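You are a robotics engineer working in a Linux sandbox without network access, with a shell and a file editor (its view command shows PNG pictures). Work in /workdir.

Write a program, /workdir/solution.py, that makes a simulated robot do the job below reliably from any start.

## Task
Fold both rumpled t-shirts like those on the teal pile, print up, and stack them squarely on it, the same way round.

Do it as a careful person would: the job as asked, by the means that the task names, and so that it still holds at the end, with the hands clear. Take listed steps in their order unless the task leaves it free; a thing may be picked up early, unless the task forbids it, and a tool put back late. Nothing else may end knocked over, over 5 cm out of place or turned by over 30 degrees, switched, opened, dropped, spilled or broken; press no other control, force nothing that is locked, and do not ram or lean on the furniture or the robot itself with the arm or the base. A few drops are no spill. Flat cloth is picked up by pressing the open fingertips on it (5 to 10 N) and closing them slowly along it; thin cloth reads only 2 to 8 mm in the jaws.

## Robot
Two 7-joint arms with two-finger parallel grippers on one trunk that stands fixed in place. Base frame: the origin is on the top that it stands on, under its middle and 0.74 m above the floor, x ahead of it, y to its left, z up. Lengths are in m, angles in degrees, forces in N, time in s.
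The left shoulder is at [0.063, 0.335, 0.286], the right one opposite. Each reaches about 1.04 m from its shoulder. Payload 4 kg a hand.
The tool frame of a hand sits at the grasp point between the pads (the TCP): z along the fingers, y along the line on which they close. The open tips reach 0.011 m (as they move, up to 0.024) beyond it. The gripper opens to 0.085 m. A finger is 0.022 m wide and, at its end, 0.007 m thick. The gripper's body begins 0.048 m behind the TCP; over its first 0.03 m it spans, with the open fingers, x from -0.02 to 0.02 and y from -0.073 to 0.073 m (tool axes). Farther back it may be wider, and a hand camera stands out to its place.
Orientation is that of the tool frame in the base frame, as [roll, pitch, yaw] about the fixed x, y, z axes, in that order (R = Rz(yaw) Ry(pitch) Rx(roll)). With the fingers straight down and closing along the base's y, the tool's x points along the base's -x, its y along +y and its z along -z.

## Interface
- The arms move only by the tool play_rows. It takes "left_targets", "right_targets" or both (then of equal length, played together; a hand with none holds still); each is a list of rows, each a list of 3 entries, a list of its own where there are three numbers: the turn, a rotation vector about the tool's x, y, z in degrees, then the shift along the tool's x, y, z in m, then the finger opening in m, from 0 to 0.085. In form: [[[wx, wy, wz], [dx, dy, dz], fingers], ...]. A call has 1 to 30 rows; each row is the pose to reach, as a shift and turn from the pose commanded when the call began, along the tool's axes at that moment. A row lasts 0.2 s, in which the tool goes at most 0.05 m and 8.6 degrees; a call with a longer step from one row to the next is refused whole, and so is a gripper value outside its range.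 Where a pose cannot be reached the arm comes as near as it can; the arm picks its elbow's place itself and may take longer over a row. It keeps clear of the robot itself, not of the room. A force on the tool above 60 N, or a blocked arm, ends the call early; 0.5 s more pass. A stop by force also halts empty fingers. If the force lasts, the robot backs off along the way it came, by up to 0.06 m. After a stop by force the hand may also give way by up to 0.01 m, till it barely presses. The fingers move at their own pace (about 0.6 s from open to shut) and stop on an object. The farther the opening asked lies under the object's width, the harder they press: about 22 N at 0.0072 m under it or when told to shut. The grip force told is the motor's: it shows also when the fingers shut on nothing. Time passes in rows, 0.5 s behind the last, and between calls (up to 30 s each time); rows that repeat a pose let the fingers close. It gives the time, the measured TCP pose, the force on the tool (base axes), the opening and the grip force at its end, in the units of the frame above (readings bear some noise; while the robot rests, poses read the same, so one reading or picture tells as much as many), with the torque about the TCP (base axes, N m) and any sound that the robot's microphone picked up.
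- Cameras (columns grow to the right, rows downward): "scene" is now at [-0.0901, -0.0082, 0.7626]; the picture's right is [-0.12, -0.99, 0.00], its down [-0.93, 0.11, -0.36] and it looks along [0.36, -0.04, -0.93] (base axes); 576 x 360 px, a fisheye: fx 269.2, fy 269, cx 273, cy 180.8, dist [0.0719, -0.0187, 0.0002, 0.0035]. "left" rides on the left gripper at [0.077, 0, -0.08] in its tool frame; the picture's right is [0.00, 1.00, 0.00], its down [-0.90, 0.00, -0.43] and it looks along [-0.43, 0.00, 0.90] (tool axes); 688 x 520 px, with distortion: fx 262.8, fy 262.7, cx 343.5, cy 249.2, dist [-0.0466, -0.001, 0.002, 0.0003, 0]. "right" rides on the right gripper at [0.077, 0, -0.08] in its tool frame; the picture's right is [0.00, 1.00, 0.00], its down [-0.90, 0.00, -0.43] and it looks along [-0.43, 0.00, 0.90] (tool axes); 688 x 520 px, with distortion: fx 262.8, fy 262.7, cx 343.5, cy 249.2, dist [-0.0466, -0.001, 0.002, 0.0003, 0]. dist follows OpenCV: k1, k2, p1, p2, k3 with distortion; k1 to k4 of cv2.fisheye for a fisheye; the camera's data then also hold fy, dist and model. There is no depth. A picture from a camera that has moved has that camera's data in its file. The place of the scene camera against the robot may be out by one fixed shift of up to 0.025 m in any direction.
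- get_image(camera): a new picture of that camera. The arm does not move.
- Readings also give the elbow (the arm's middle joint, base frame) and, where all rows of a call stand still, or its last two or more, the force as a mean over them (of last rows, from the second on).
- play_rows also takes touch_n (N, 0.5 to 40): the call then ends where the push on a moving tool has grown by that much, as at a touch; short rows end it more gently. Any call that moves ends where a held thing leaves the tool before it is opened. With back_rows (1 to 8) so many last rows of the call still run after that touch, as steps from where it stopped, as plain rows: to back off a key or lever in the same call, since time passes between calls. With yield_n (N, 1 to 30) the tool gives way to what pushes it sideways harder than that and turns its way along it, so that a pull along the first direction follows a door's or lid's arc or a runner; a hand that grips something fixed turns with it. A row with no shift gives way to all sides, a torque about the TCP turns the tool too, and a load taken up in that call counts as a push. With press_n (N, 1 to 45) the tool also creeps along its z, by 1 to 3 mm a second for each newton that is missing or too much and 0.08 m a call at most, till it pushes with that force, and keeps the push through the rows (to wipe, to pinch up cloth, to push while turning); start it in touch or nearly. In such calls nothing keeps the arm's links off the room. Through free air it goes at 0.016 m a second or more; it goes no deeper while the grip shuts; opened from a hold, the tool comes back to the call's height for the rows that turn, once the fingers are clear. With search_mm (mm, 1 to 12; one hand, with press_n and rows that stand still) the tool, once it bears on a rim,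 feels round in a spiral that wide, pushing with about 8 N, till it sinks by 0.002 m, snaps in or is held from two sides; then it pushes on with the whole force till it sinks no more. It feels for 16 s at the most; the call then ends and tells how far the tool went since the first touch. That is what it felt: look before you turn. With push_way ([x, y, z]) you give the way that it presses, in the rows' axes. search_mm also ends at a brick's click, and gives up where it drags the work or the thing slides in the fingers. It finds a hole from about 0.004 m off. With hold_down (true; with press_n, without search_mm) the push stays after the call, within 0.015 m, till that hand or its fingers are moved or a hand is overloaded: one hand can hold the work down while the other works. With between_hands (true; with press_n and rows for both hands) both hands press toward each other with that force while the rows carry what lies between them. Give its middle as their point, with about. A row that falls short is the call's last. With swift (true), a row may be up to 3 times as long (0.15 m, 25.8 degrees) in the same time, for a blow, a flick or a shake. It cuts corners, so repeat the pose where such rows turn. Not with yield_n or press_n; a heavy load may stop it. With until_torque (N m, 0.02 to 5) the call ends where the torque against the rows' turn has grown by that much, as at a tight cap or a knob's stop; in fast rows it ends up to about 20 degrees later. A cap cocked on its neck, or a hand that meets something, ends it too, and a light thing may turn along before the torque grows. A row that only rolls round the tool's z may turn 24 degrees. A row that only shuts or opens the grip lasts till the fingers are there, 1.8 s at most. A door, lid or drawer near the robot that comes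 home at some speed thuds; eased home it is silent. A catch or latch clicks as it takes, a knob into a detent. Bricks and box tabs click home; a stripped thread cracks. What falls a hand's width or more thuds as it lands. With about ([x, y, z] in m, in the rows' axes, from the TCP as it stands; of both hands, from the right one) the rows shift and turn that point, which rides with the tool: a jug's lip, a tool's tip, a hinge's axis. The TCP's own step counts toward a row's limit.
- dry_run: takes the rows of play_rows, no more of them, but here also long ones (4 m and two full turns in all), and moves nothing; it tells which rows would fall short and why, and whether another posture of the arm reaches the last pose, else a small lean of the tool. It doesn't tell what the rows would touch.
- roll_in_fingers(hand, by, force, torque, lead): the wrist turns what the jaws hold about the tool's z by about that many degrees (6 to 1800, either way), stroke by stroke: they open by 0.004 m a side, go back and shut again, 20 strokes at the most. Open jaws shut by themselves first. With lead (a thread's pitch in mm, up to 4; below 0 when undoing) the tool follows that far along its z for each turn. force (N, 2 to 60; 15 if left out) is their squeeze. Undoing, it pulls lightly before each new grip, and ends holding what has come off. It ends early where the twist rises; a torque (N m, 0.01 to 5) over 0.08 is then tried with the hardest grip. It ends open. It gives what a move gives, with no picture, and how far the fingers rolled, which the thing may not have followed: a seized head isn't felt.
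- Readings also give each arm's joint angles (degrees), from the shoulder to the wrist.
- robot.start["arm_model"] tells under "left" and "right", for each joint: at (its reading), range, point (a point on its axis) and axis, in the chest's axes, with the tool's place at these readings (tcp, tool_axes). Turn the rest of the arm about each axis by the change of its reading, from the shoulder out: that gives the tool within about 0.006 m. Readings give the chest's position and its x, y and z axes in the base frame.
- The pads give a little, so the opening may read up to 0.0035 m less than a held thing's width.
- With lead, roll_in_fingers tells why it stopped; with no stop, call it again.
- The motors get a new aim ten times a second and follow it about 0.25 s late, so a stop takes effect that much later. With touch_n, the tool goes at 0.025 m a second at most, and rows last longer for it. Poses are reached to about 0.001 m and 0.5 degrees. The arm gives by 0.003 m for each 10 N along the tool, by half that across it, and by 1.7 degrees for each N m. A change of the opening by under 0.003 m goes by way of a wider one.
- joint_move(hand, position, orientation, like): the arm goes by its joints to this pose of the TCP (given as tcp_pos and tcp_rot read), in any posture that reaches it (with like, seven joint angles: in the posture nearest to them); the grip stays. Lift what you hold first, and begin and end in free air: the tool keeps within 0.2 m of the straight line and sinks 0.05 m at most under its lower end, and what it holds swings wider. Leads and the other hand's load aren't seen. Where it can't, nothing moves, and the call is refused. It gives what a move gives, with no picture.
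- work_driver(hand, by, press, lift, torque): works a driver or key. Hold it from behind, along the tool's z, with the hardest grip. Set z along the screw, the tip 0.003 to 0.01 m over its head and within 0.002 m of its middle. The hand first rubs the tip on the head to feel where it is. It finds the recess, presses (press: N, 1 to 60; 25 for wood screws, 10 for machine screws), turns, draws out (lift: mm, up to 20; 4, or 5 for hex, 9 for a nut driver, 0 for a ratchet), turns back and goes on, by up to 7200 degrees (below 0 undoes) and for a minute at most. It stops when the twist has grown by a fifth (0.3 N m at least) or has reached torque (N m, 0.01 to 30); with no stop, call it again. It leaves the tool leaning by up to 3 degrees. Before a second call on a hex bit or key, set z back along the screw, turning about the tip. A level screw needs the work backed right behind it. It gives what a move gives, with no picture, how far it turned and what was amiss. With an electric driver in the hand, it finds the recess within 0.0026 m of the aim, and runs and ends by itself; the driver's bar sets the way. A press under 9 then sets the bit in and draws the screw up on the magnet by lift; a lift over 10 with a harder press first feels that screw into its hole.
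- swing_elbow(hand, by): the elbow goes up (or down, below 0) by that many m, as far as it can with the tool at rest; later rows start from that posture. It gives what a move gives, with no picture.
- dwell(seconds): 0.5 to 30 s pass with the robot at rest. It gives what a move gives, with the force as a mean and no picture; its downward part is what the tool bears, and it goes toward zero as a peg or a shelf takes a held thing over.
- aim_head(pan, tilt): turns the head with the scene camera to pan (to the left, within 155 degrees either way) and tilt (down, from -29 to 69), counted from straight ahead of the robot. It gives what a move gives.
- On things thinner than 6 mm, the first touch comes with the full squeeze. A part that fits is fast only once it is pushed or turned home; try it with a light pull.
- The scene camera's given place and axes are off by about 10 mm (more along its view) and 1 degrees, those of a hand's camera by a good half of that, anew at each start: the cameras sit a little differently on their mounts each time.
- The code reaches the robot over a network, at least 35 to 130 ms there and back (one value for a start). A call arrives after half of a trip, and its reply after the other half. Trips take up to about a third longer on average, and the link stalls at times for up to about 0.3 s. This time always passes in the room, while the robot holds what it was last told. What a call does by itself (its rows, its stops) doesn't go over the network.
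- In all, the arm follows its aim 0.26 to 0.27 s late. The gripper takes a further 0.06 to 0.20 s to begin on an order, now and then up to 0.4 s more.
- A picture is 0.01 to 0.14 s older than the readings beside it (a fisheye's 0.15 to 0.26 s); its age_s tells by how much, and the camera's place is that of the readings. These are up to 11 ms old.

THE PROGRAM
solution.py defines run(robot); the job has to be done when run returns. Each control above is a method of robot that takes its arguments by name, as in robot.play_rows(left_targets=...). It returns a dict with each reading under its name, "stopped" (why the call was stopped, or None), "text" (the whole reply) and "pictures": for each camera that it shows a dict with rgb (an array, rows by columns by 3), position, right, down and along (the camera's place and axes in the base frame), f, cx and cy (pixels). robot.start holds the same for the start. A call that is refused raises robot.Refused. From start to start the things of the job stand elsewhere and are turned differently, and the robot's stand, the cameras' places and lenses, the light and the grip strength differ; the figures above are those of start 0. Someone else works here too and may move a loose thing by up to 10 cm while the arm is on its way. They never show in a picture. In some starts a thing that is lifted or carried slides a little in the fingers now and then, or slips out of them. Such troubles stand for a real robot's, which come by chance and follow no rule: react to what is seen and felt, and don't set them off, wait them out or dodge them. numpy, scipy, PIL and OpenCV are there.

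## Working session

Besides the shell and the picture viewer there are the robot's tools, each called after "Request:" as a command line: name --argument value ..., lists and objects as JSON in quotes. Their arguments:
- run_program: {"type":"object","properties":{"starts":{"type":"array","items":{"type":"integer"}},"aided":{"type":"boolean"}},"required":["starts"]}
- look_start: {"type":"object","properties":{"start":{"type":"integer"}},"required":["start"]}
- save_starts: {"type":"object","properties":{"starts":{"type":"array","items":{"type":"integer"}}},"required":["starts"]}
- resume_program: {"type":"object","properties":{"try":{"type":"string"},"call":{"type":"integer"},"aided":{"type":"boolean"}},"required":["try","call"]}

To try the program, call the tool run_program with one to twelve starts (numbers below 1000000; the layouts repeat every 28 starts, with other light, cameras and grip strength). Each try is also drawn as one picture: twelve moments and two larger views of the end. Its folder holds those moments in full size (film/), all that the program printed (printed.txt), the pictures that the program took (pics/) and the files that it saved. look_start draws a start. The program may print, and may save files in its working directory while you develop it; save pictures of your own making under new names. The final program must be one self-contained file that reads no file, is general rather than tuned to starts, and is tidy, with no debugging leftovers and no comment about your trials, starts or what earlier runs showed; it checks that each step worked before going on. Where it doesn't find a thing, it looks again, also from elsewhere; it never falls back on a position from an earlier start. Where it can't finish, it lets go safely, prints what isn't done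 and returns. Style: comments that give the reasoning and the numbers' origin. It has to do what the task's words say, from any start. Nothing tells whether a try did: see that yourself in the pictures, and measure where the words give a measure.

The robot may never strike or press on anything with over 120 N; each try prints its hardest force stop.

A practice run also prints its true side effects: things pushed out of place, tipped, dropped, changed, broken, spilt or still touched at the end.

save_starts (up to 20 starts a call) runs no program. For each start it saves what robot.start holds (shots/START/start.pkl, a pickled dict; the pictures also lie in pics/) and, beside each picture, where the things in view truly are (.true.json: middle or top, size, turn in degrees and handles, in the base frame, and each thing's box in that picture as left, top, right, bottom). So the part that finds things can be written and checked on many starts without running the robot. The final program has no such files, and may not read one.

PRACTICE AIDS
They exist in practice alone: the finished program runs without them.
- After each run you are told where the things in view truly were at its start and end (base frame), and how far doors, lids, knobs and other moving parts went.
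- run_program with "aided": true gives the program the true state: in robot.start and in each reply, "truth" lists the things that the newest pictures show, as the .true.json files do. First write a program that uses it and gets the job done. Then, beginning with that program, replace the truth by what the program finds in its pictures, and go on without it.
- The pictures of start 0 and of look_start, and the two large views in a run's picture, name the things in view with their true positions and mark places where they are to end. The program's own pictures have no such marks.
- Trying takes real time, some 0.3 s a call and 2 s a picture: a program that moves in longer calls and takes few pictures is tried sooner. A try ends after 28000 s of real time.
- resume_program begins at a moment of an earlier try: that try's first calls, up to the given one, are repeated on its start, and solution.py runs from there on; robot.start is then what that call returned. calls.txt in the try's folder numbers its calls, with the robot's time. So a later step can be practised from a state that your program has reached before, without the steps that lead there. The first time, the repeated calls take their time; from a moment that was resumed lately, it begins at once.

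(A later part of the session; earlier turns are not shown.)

```bash
cd /workdir; grep -v '^ #' runs/014_start2/log.txt | cut -c1-170; ls runs/014_start2
```

```text
start 2 roll 4.0
FIT [0.438, -0.202, 1.843, 0.183, 0.171] mean [-0.4000000059604645, -0.10000000149011612, -0.0, -0.20000000298023224] abs [2.200000047683716, 1.600000023841858, 1.2000000
FIT [0.441, -0.198, 0.282, 0.187, 0.17] mean [0.0, -0.10000000149011612, 0.800000011920929, 0.0] abs [2.4000000953674316, 1.600000023841858, 2.4000000953674316, 1.5]
PILE Frame(centre=array([ 0.44088672, -0.19776961]), heading=np.float64(0.28194982978153005), length=np.float64(0.18715069482449925), width=np.float64(0.16964600524457835
SURVEY Room(far_edge=np.float64(0.63), pile=Frame(centre=array([ 0.44088672, -0.19776961]), heading=np.float64(0.28194982978153005), length=np.float64(0.18715069482449925
STEP rumpled v02_rumpled.png call=15 t=26.7 area=0.060 print=0.0015 STATE=[[[0.0031, -0.001, -0.00212, 0.00487, 0.00324, -0.00416], [-0.0007, -0.00148, 0.00098, 0.00195, 
PINCH rumpled [[0.272, 0.252, 212.347, -10.0, 0.0], [0.386, 0.072, 212.347, 0.0, 0.0]] w [6.4, 4.2]
     !! stopped in row 6 (left hand): the force on the tool changed by as much as was asked; the commanded pose now lies on the row's line, as far along as the tool got
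SPAN 0.219
STEP open v04_open.png call=26 t=48.9 area=0.082 print=0.0001 STATE=[[[0.0031, -0.001, -0.00212, 0.00487, 0.00324, -0.00416], [-0.0007, -0.00148, 0.00098, 0.00195, 0.0020
PINCH open [[0.416, 0.224, 189.224, 0.0, 0.0], [0.454, -0.01, 189.224, 0.0, 0.0]] w [5.8, 2.9]
     !! stopped in row 4 (left hand): the force on the tool changed by as much as was asked; the commanded pose now lies on the row's line, as far along as the tool got
SPAN 0.226
STEP flat v06_flat.png call=37 t=71.6 area=0.110 print=0.0000 STATE=[[[0.0031, -0.001, -0.00212, 0.00487, 0.00324, -0.00416], [-0.0007, -0.00148, 0.00098, 0.00195, 0.0020
FIT [0.387, 0.084, -0.232, 0.0, 0.0] mean [-1.2000000476837158, -4.599999904632568, -5.300000190734863, -9.899999618530273] abs [1.399999976158142, 4.599999904632568, 5.5
PINCH flat [[0.564, -0.026, 179.768, 15.0, 0.0], [0.31, -0.064, 179.768, 0.0, 0.0]] w [4.4, 6.0]
STEP one side v07_oneside.png call=45 t=88.7 area=0.079 print=0.0000 STATE=[[[0.0031, -0.001, -0.00212, 0.00487, 0.00324, -0.00416], [-0.0007, -0.00148, 0.00098, 0.00195,
FIT [0.391, 0.076, -4.817, 0.0, 0.0] mean [-3.200000047683716, -1.399999976158142, -20.299999237060547, -11.199999809265137] abs [3.799999952316284, 1.399999976158142, 20
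PINCH one side [[0.318, 0.232, 175.183, 0.0, 0.0], [0.578, 0.179, 175.183, 20.0, 0.0]] w [7.7, 4.0]
STEP strip v08_strip.png call=53 t=104.8 area=0.047 print=0.0000 STATE=[[[0.0031, -0.001, -0.00212, 0.00487, 0.00324, -0.00416], [-0.0007, -0.00148, 0.00098, 0.00195, 0.0
FIT [0.398, 0.066, -3.118, 0.0, 0.0] mean [-6.900000095367432, -0.699999988079071, -44.400001525878906, -7.699999809265137] abs [7.0, 1.5, 44.400001525878906, 7.699999809
PINCH strip [[0.234, 0.134, 251.882, 5.0, 4.0], [0.255, 0.022, 101.882, -5.0, -4.0]] w [5.1, 3.8]
STEP folded v10_folded.png call=62 t=123.6 area=0.025 print=0.0066 STATE=[[[0.0031, -0.001, -0.00212, 0.00487, 0.00324, -0.00416], [-0.0007, -0.00148, 0.00098, 0.00195, 0
FIT [0.498, 0.074, -0.561, 0.195, 0.133] mean [-2.4000000953674316, -0.0, 0.20000000298023224, -0.20000000298023224] abs [5.099999904632568, 0.30000001192092896, 1.299999
FIT [0.494, 0.067, 0.219, 0.181, 0.135] mean [0.6000000238418579, -0.10000000149011612, -0.5, -0.10000000149011612] abs [4.599999904632568, 0.20000000298023224, 1.3999999
FIT [0.441, -0.198, 0.092, 0.187, 0.17] mean [-0.0, -0.30000001192092896, 0.8999999761581421, 0.10000000149011612] abs [2.4000000953674316, 1.399999976158142, 2.599999904
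PILE Frame(centre=array([ 0.44077816, -0.19770183]), heading=np.float64(0.09163272360264148), length=np.float64(0.18740645821762103), width=np.float64(0.16954417486222248
PINCH folded [[0.544, 0.133, 269.439, -5.0, -4.0], [0.542, 0.013, 89.439, 0.0, 4.0]] w [4.8, 4.4]
STEP rumpled v13_rumpled.png call=74 t=147.6 area=0.064 print=0.0002 STATE=[[[0.0031, -0.001, -0.00212, 0.00487, 0.00324, -0.00416], [-0.0007, -0.00148, 0.00098, 0.00195,
PINCH rumpled [[0.236, -0.4, 245.937, -10.0, 0.0], [0.262, -0.65, 185.937, 0.0, 0.0]] w [4.4, 3.3]
     !! stopped in row 6 (left hand): the force on the tool changed by as much as was asked; the commanded pose now lies on the row's line, as far along as the tool got
SPAN 0.263
STEP open v15_open.png call=86 t=179.6 area=0.073 print=0.0000 STATE=[[[0.0031, -0.001, -0.00212, 0.00487, 0.00324, -0.00416], [-0.0007, -0.00148, 0.00098, 0.00195, 0.002
PINCH open [[0.406, 0.222, 182.675, 0.0, 0.0], [0.416, 0.008, 182.675, 0.0, 0.0]] w [4.2, 4.0]
     !! stopped in row 7 (right hand): the force on the tool changed by as much as was asked; the commanded pose now lies on the row's line, as far along as the tool got
SPAN 0.234
STEP flat v17_flat.png call=97 t=203.3 area=0.113 print=0.0000 STATE=[[[0.0031, -0.001, -0.00212, 0.00487, 0.00324, -0.00416], [-0.0007, -0.00148, 0.00098, 0.00195, 0.002
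calls.txt
film
film.png
log.txt
pics
printed.txt
s03_hang.jpg
s05_hang.jpg
s09_letgo.jpg
s12_letgo.jpg
s14_hang.jpg
s16_hang.jpg
solution.py
v01_pile.png
v02_rumpled.png
v04_open.png
v06_flat.png
v07_oneside.png
v08_strip.png
v10_folded.png
v11_pile.png
v13_rumpled.png
v15_open.png
v17_flat.png
```

```bash
cd /workdir && cat src/a_arms.py
```

```text
"""Fold two rumpled t-shirts, print up, and stack them on the pile of folded ones.

Each shirt is hung from two hands to open it, laid face down beside the pile, folded in
at both sides, folded collar to hem and carried onto the pile. Every step begins with a
new picture, which checks the step before it and decides what comes next.
Lengths are in m, angles in degrees, forces in N.
"""
import itertools
from dataclasses import dataclass

import cv2
import numpy as np
from scipy import ndimage as ndi
from scipy.optimize import least_squares
from scipy.spatial.distance import cdist
from scipy.spatial.transform import Rotation


class Setback(Exception):
    """A step did not work out; the job goes on from a new look."""


class Stuck(Exception):
    """The job cannot be finished."""


def unit(angle):
    return np.array([np.cos(np.radians(angle)), np.sin(np.radians(angle))])


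def bearing(vector):
    return np.degrees(np.arctan2(vector[..., 1], vector[..., 0]))


def wrap(angle):
    return (angle + 180) % 360 - 180


# ------------------------------------------------------------------------------ arms

HANDS = ("left", "right")
LEFT, RIGHT = 0, 1
SIDES = np.array([1, -1])

# A hand's pose is seven numbers: the point between the fingertips, three angles and the
# opening. At yaw 180 the camera is on the far side and the fingers close along y. Lean
# turns the hand about the closing line, which keeps both tips level; roll lowers one.
X, Y, Z, YAW, LEAN, ROLL, GAP = range(7)
FINGERS_DOWN = np.diag([-1.0, 1.0, -1.0])
TIP = 0.024                     # fingertips beyond the TCP (data sheet)
WRIST, FOREARM, UPPER_ARM = 0.31, 0.314, 0.421      # from the arm model's joint points
SHOULDERS = np.array([[0.063, 0.335, 0.286], [0.063, -0.335, 0.286]])
POSTS = np.array([[0, 0], [0.06, 0.33], [0.06, -0.33]])     # head pole and arm bases
POST_RADIUS, POST_TOPS = 0.055, np.array([0.85, 0.34, 0.34])

# Balls (x, y, z, radius in the tool frame) that cover the fingers, their linkages, the
# camera, the wrist's own camera housing and the body up to the wrist joint.
HAND_BALLS = np.array([
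    [0, 0.03, -0.01, 0.016], [0, -0.03, -0.01, 0.016],
    [0, 0.047, -0.065, 0.023], [0, -0.047, -0.065, 0.023],
    [0.068, 0, -0.09, 0.03], [0.045, 0.025, -0.19, 0.03], [0.045, -0.025, -0.19, 0.03],
    [0, 0, -0.105, 0.04], [0, 0, -0.15, 0.046], [0, 0, -0.2, 0.046],
    [0, 0, -0.255, 0.048], [0, 0, -0.31, 0.055]])
LINK_STATIONS = np.array([0.33, 0.67, 1.0])         # balls along forearm and upper arm
RADII = np.r_[HAND_BALLS[:, 3], [0.052] * 6]
CLEARANCE = 0.01                # kept between the two arms
LEANS = np.arange(-55.0, 56.0, 5.0)
ROW_SHIFT, ROW_TURN = 0.042, 8.0        # a little under what one row may do
TRAVEL_HEIGHT = 0.12            # over the pile with both shirts on it


def tool_axes(poses):
    turn = Rotation.from_euler("ZYX", poses[..., YAW:GAP].reshape(-1, 3), degrees=True)
    return (turn.as_matrix() @ FINGERS_DOWN).reshape(*poses.shape[:-1], 3, 3)


def altered(poses, hands=(LEFT, RIGHT), **values):
    """A copy of both hands' poses with some entries (xy, z, yaw, ...) set anew."""
    columns = dict(xy=slice(X, Z), z=Z, yaw=YAW, lean=LEAN, roll=ROLL, gap=GAP)
    poses = poses.copy()
    for name, value in values.items():
        poses[list(hands), columns[name]] = value
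    return poses


def subdivide(stations, shift=ROW_SHIFT):
    """Poses of both hands, a row apart, on straight lines through the stations."""
    path = [stations[0]]
    for start, end in zip(stations, stations[1:]):
        step = end - start
        rows = max(np.linalg.norm(step[:, :YAW], axis=1).max() / shift,
                   np.linalg.norm(step[:, YAW:GAP], axis=1).max() / ROW_TURN)
        rows = max(1, int(np.ceil(rows - 1e-6)))
        path += [start + step * row / rows for row in range(1, rows + 1)]


@dataclass
class Room:
    """What the arms have to keep clear of; the robot only keeps clear of itself."""
    far_edge: float = 0.55      # the wall stands right behind it; cautious until seen
    pile: "Frame" = None
    pile_top: float = 0.0


def arm_balls(hand, poses, room):
    """The balls that cover an arm, and by how much (m) each pose breaks a limit."""
    axes = tool_axes(poses)
    tcp = poses[..., :YAW] - TIP * axes[..., 2]
    balls = tcp[..., None, :] + np.einsum("...ij,kj->...ki", axes, HAND_BALLS[:, :3])
    wrist, shoulder = tcp - WRIST * axes[..., 2], SHOULDERS[hand]
    span = np.linalg.norm(wrist - shoulder, axis=-1)
    along = (wrist - shoulder) / span[..., None]
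    up = np.array([0, 0, 1]) - along[..., 2:] * along
    up /= np.linalg.norm(up, axis=-1, keepdims=True)
    foot = np.minimum((UPPER_ARM**2 - FOREARM**2 + span**2) / (2 * span), UPPER_ARM)[..., None]
    elbow = shoulder + foot * along + np.sqrt(UPPER_ARM**2 - foot**2) * up
    bend = np.degrees(np.arccos(np.clip(np.sum((wrist - elbow) * axes[..., 2], -1) / FOREARM, -1, 1)))
    twist = np.abs(poses[..., YAW] - 180 - bearing(along))

    # Joint 4 allows spans of 0.245 to 0.735, joint 6 a bend of 117, joint 7 a twist of
    # 175, of which the elbow's swing takes some. A degree is counted as 3 mm.
    excess = [0.258 - span, span - 0.715, 0.003 * (bend - 110), 0.003 * (twist - 150)]
    radii = HAND_BALLS[:, 3]
    excess.append((balls[..., 0] + radii - room.far_edge - 0.008).max(-1))
    to_posts = np.linalg.norm(balls[..., None, :2] - POSTS, axis=-1)
    into_posts = np.minimum(POST_RADIUS - to_posts, POST_TOPS - balls[..., 2:])
    excess.append((into_posts.max(-1) + radii + CLEARANCE).max(-1))
    floor = 0.015
    if room.pile is not None:
        over_pile = room.pile.outside(balls[..., 2:, :2]) < 0.7 * radii[2:]
        floor = np.where(over_pile, room.pile_top + 0.005, floor)
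    excess.append((floor + radii[2:] - balls[..., 2:, 2]).max(-1))

    stations = LINK_STATIONS[:, None]
    forearm = wrist[..., None, :] + stations * (elbow - wrist)[..., None, :]
    upper_arm = elbow[..., None, :] + stations * (shoulder - elbow)[..., None, :]
    return np.concatenate([balls, forearm, upper_arm], -2), np.maximum(np.max(excess, 0), 0)


@dataclass
class Plan:
    path: np.ndarray
    cost: float
    excess: float

    @property
    def fits(self):
        return self.excess < 0.005      # the limits above hold that much in reserve


def plan_leans(stations, room, keep_first=True, keep_last=False):
    """Choose both hands' lean along a path: in reach, clear, and as upright as may be.

    Dynamic programming over all pairs of leans, row by row.
    """
    path = subdivide(stations)
    rows, count = len(path), len(LEANS)
    poses = np.repeat(path[:, :, None], count, 2)
    poses[..., LEAN] = LEANS
    (left, left_excess), (right, right_excess) = (
        arm_balls(hand, poses[:, hand], room) for hand in (LEFT, RIGHT))
    gaps = np.empty((rows, count, count))
    for row in range(rows):
        apart = cdist(left[row].reshape(-1, 3), right[row].reshape(-1, 3))
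        apart = apart.reshape(count, len(RADII), count, len(RADII))
        gaps[row] = ((apart - RADII[:, None, None]).min(1) - RADII).min(-1)
    excess = left_excess[:, :, None] + right_excess[:, None, :] + np.maximum(CLEARANCE - gaps, 0)
    # Leaning costs most down at the cloth, where the pads should meet it squarely.
    weight = np.where(path[..., Z] < 0.03, 1.0, 0.2)
    tilt = weight[..., None] * (LEANS / 20) ** 2
    cost = (2000 * excess + 20 * np.maximum(0.025 - gaps, 0)
            + tilt[:, LEFT, :, None] + tilt[:, RIGHT, None, :])
    for row, keep in ((0, keep_first), (-1, keep_last)):
        if keep:
            index = tuple(np.abs(LEANS - path[row, :, LEAN, None]).argmin(1))
            cost[row] = np.inf
            cost[row][index] = 0
    change = np.abs(LEANS[:, None] - LEANS)
    change = np.where(change <= 15, 0.15 * (change / 5) ** 2, np.inf)
    for row in range(1, rows):
        best = (cost[row - 1][:, None, :] + change[:, :, None]).min(0)
        cost[row] += (best[:, :, None] + change).min(1)
    worst, step_cost = 0, 0
    for row in reversed(range(rows)):
        index = np.unravel_index((cost[row] + step_cost).argmin(), (count, count))
        step_cost = change[index[LEFT]][:, None] + change[index[RIGHT]]
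        if row or not keep_first:
            path[row, :, LEAN] = LEANS[list(index)]
            worst = max(worst, excess[row][index])
    if keep_first:      # a path that begins outside a limit may work its way back in
        worst -= excess[0][index]
    return Plan(path, cost[-1].min(), worst)


class Arms:
    """Moves both hands along planned paths and knows what they were last told."""

    def __init__(self, robot, room):
        self.robot, self.room, self.reply = robot, room, robot.start
        self.pose = np.zeros((2, 7))
        for hand, name in enumerate(HANDS):
            # Joint 7 tells on which side of its stop the hand is, and so which way is free.
            forearm = np.subtract(self.reply[name + "_tcp_pos"], self.reply[name + "_elbow"])
            yaw = 180 + bearing(forearm) - SIDES[hand] * self.reply[name + "_joint angles"][6]
            self.pose[hand] = self.measured(hand, yaw, min(self.width(hand), 0.085))

    def width(self, hand):
        return self.reply[HANDS[hand] + "_gripper_width"]

    def measured(self, hand, near_yaw, gap):
        """The pose that the hand is being sent to, as far as the readings tell."""
        name = HANDS[hand]
        axes = Rotation.from_euler("xyz", self.reply[name + "_tcp_rot"], degrees=True).as_matrix()
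        yaw, lean, roll = Rotation.from_matrix(axes @ FINGERS_DOWN).as_euler("ZYX", degrees=True)
        give = np.array([0.00015, 0.00015, 0.0003]) * self.reply[name + "_wrist_force"]   # m per N
        tip = self.reply[name + "_tcp_pos"] + TIP * axes[:, 2] - give
        return np.array([*tip, near_yaw + wrap(yaw - near_yaw), lean, roll, gap])

    def play(self, stations, hands=(LEFT, RIGHT), shift=ROW_SHIFT, **options):
        """Go straight through the stations, without planning."""
        path = subdivide([self.pose, *stations], shift)[1:]
        for first in range(0, len(path), 30):
            part, targets = path[first:first + 30], {}
            for hand in hands:
                start, axes = tool_axes(self.pose[hand]), tool_axes(part[:, hand])
                turns = Rotation.from_matrix(start.T @ axes).as_rotvec(degrees=True)
                shifts = (part[:, hand, :YAW] - TIP * axes[..., 2]
                          - self.pose[hand, :YAW] + TIP * start[:, 2]) @ start
                gaps = part[:, hand, GAP].clip(0, 0.085)
                targets[HANDS[hand] + "_targets"] = [
                    list(row) for row in zip(turns.tolist(), shifts.tolist(), gaps.tolist())]
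            self.reply = self.robot.play_rows(**targets, **options)
            stopped, missed = self.reply["stopped"], 0
            for hand in hands:
                goal = part[-1, hand]
                now = self.measured(hand, part[:, hand, YAW].mean(), goal[GAP])
                miss = max(np.linalg.norm((now - goal)[:YAW]), 0.002 * np.abs(now - goal)[YAW:GAP].max())
                self.pose[hand] = now if stopped or options or miss > 0.003 else goal
                missed = max(missed, miss)
            if stopped and "touch_n" in options and "left the tool" not in stopped:
                return
            if stopped:
                raise Setback(stopped)
            if missed > 0.025 and not options:
                raise Setback("an arm fell short of its goal")

    def follow(self, stations):
        """Go through the stations with whatever lean they need."""
        plan = plan_leans([self.pose, *stations], self.room)
        if not plan.fits:
            raise Setback("the path is out of reach")
        self.play(plan.path[1:])

    def travel(self, goal):
        """Take empty hands to the goal: both at once, else one by one, else by a detour."""
        if np.abs(goal - self.pose)[:, :YAW].max() < 0.004 and np.abs(goal - self.pose)[:, YAW:GAP].max() < 2:
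            return
        first = altered(self.pose, z=np.maximum(self.pose[:, Z], TRAVEL_HEIGHT))
        last = altered(goal, z=np.maximum(goal[:, Z], TRAVEL_HEIGHT))
        apart = altered(last, xy=[[0.38, 0.25], [0.38, -0.25]], z=0.2, yaw=180, roll=0)
        ways = [[]]
        for lead, other in ((LEFT, RIGHT), (RIGHT, LEFT)):
            halfway, aside = first.copy(), apart.copy()
            halfway[lead], aside[lead] = last[lead], last[lead]
            ways += [[halfway], [aside]]
        for way in ways + [[apart]]:
            stations = [self.pose, first, *way, last, goal]
            stations = [self.pose] + [now for before, now in zip(stations, stations[1:]) if (now != before).any()]
            plan = plan_leans(stations, self.room, keep_last=True)
            if plan.fits and np.isfinite(plan.cost):
                plan.path[-1] = goal
                return self.play(plan.path[1:])
        raise Setback("there is no clear way for the hands")
```

```bash
cd /workdir && cat src/b_see.py
```

```text
# ---------------------------------------------------------------------------- seeing

# Pictures are laid onto a map of the table with cells of 2 mm, about one pixel of a
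# hand camera from where it overlooks a whole shirt.
CELL = 0.002
MAP_ORIGIN = np.array([-0.12, -0.9])
MAP = MAP_ORIGIN + CELL * np.moveaxis(np.indices((420, 710)), 0, -1)
CLOTH_HEIGHT = 0.005            # of the outline of a shirt that lies on the table
SHIRT_AREA = 0.015              # less than even a heap covers; a flat shirt covers 0.13
BEAR_AREA = 0.005               # a little under what the print's cream face covers


def sample(field, points):
    """A map's values at points of the table."""
    cells = np.moveaxis((np.asarray(points) - MAP_ORIGIN) / CELL, -1, 0)
    return ndi.map_coordinates(field, cells.reshape(2, -1), order=1, mode="nearest").reshape(cells.shape[1:])


def depth_map(mask):
    """How far each cell lies inside the mask; negative outside it."""
    def distance(cells):
        return cv2.distanceTransform(cells.astype("u1"), cv2.DIST_L2, 5)
    return CELL * np.where(mask, distance(mask) - 0.5, 0.5 - distance(~mask))


def blobs(mask, least_area):
    """The mask's connected parts, largest first."""
    labels, _ = ndi.label(mask)
    areas = np.bincount(labels.ravel())[1:] * CELL**2
    return [labels == index + 1 for index in np.argsort(-areas) if areas[index] >= least_area]


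def area(mask):
    return mask.sum() * CELL**2


def middle(mask):
    return MAP[mask].mean(0)


def camera_pose(picture, mount):
    """The camera's place and axes, with its mount's shift and turn (rad) put right."""
    axes = np.column_stack([picture["right"], picture["down"], picture["along"]])
    return picture["position"] + axes @ mount[:3], axes @ Rotation.from_rotvec(mount[3:]).as_matrix()


class View:
    """A hand camera's picture laid onto the map at one height and sorted by colour."""

    def __init__(self, picture, mount, height, far_edge=np.inf):
        self.picture, self.height = picture, height
        position, axes = camera_pose(picture, mount)
        x, y, z = np.moveaxis((np.dstack([MAP, np.full(MAP.shape[:2], height)]) - position) @ axes, -1, 0)
        x, y = x / np.maximum(z, 1e-3), y / np.maximum(z, 1e-3)
        r2 = np.minimum(x * x + y * y, 5)
        k1, k2, p1, p2, k3 = picture["dist"]
        radial = 1 + r2 * (k1 + r2 * (k2 + r2 * k3))
        u = picture["cx"] + picture["f"] * (x * radial + 2 * p1 * x * y + p2 * (r2 + 2 * x * x))
        v = picture["cy"] + picture["fy"] * (y * radial + 2 * p2 * x * y + p1 * (r2 + 2 * y * y))
        self.seen = (r2 < 4.5) & (u > 2) & (u < picture["rgb"].shape[1] - 3) & (v > 2)
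        # The fingers hide the picture's lower half, but for the strip between them.
        self.seen &= (y < 0.11) | ((np.abs(x) < 0.3) & (y < 0.65))
        self.rgb = cv2.remap(cv2.GaussianBlur(picture["rgb"], (0, 0), 0.6),
                             u.astype("f4"), v.astype("f4"), cv2.INTER_LINEAR)

        # Colours are taken against the table's brown, which cancels light and colour cast.
        red, green, blue = np.moveaxis(self.rgb.astype("f4") + 1, -1, 0)
        brown = self.seen & (red > 1.12 * green) & (green > 1.1 * blue) & (green > 35)
        if brown.sum() < 200:
            raise Setback("the table is not in the picture")
        red, green, blue = (channel / np.median(channel[brown]) for channel in (red, green, blue))
        warm, cold = red / green, blue / green
        self.table = self.seen & (abs(warm - 1) < 0.1) & (abs(cold - 1) < 0.2) & (green < 1.4)
        # Only what is on the table counts, not the wall, the bin or the next table.
        top = ndi.binary_opening(self.table, iterations=2)
        across = MAP[top][:, 1]
        near = self.seen & (MAP[..., 0] < far_edge)
        near &= (MAP[..., 1] < across.max() + 0.03) & (MAP[..., 1] > across.min() - 0.03)
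        self.teal = ndi.binary_opening(near & (warm < 0.62) & (cold > 1.1) & (cold < 2.1))
        near &= depth_map(self.teal) > -0.05
        self.cream = ndi.binary_opening(near & (warm > 0.62) & (warm < 0.9) & (cold < 1.36) & (green > 1.3))
        self.purple = ndi.binary_opening(near & (warm > 0.85) & (cold > 1.9) & (green > 0.4))
        self.print = self.cream | self.purple
        self.cloth = ndi.binary_fill_holes(ndi.binary_closing(self.teal | self.print, iterations=2))

    def flower_near(self, point, within):
        """The middle of the print's purple flower nearest to the point, or None."""
        flowers = [middle(blob) for blob in blobs(self.purple, 0.0002)]
        flowers = [flower for flower in flowers if np.linalg.norm(flower - point) < within]
        return min(flowers, key=lambda flower: np.linalg.norm(flower - point), default=None)


@dataclass
class Frame:
    """A place on the table with a heading, and the size of the rectangle round it."""
    centre: np.ndarray
    heading: float
    length: float = 0.0
    width: float = 0.0

    def axes(self):
        return np.array([unit(self.heading), unit(self.heading + 90)])

    def to_table(self, local):
        return self.centre + np.asarray(local) @ self.axes()

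    def to_local(self, points):
        return (points - self.centre) @ self.axes().T

    def outside(self, points):
        """How far points lie outside the rectangle."""
        return (np.abs(self.to_local(points)) - [self.length / 2, self.width / 2]).max(-1)


def segment(start, end, count=12):
    return np.linspace(start, end, count)


def fit_frame(mask, guess, outline, sized=False):
    """Move the frame until its outline lies on the mask's; also how deep each point lies."""
    depth = depth_map(mask)

    def frame(values):
        size = values[3:] if sized else (guess.length, guess.width)
        return Frame(values[:2], np.degrees(values[2]), *size)

    def depths(values):
        return sample(depth, frame(values).to_table(outline(frame(values))))

    values = [*guess.centre, np.radians(guess.heading)] + [guess.length, guess.width] * sized
    # First roughly, then so that flaps and tucks of over 4 mm hardly count.
    for scale in (0.02, 0.004):
        values = least_squares(depths, values, loss="cauchy", f_scale=scale, diff_step=1e-3,
                               x_scale=0.01, max_nfev=60).x
    return frame(values), depths(values)


def rectangle(frame):
    """Points on a folded shirt's four sides, short of its rounded corners."""
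    half = np.array([frame.length, frame.width]) / 2
    sides = [segment((side, -0.75), (side, 0.75)) for side in SIDES]
    return half * np.concatenate(sides + [side[:, ::-1] for side in sides])


def folded_shirts(view):
    """Frames, headed to the collar, of all that shows the whole print on a rectangle."""
    found = []
    for face in blobs(ndi.binary_fill_holes(view.cream), BEAR_AREA / 2):
        flower = view.flower_near(middle(face), 0.07)
        if flower is not None:      # the flower sits on the bear's head, toward the collar
            guess = Frame((flower + middle(face)) / 2, bearing(flower - middle(face)), 0.19, 0.19)
            frame, depths = fit_frame(view.cloth, guess, rectangle, sized=True)
            if 0.14 < min(frame.length, frame.width) and max(frame.length, frame.width) < 0.25:
                found.append((np.abs(depths).mean(), frame))
    return sorted(found, key=lambda pair: pair[0])


# The shirt as it lies flat, measured in pictures of it: along it from the middle toward
# the hem, and across it from the middle line.
SHIRT_LENGTH, HALF_BODY = 0.40, 0.145
NECK = np.array([[-0.186, 0.0], [-0.189, 0.025], [-0.2, 0.051], [-0.184, 0.075]])


def shirt_outline(half_widths):
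    """Hem, left side, right side and neck of a shirt whose sides are that far out."""
    left, right = half_widths
    hem = segment((0.2, 0.03 - right), (0.2, left - 0.03))
    # An unfolded side ends at the sleeve; a folded one runs on to the shoulder.
    sides = [segment((0.17, side * half), (0.0 if half > 0.12 else -0.14, side * half))
             for side, half in zip(SIDES, half_widths)]
    across = np.linspace(-0.07, 0.07, 12)
    neck = np.column_stack([np.interp(np.abs(across), NECK[:, 1], NECK[:, 0]), across])
    return np.concatenate([hem, *sides, neck])


def hull_corners(mask):
    hull = cv2.convexHull((1000 * MAP[mask]).astype("f4"))
    return cv2.approxPolyDP(hull, 12, True)[:, 0] / 1000


def inside_corner(mask, corner):
    """The point nearest to a corner that has cloth under a finger's width all round."""
    inner = MAP[depth_map(mask) >= 0.016]
    return inner[np.linalg.norm(inner - corner, axis=1).argmin()]


def edge_along(mask, start, direction):
    """Where the mask ends on a line from a point in it, as a mean over a finger's width."""
    steps = np.arange(0, 0.3, 0.001)
    lines = start + steps[:, None, None] * unit(direction) + np.outer([-0.007, 0, 0.007], unit(direction + 90))
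    return start + steps[(sample(mask.astype("f4"), lines) < 0.5).argmax(0)].mean() * unit(direction)
```

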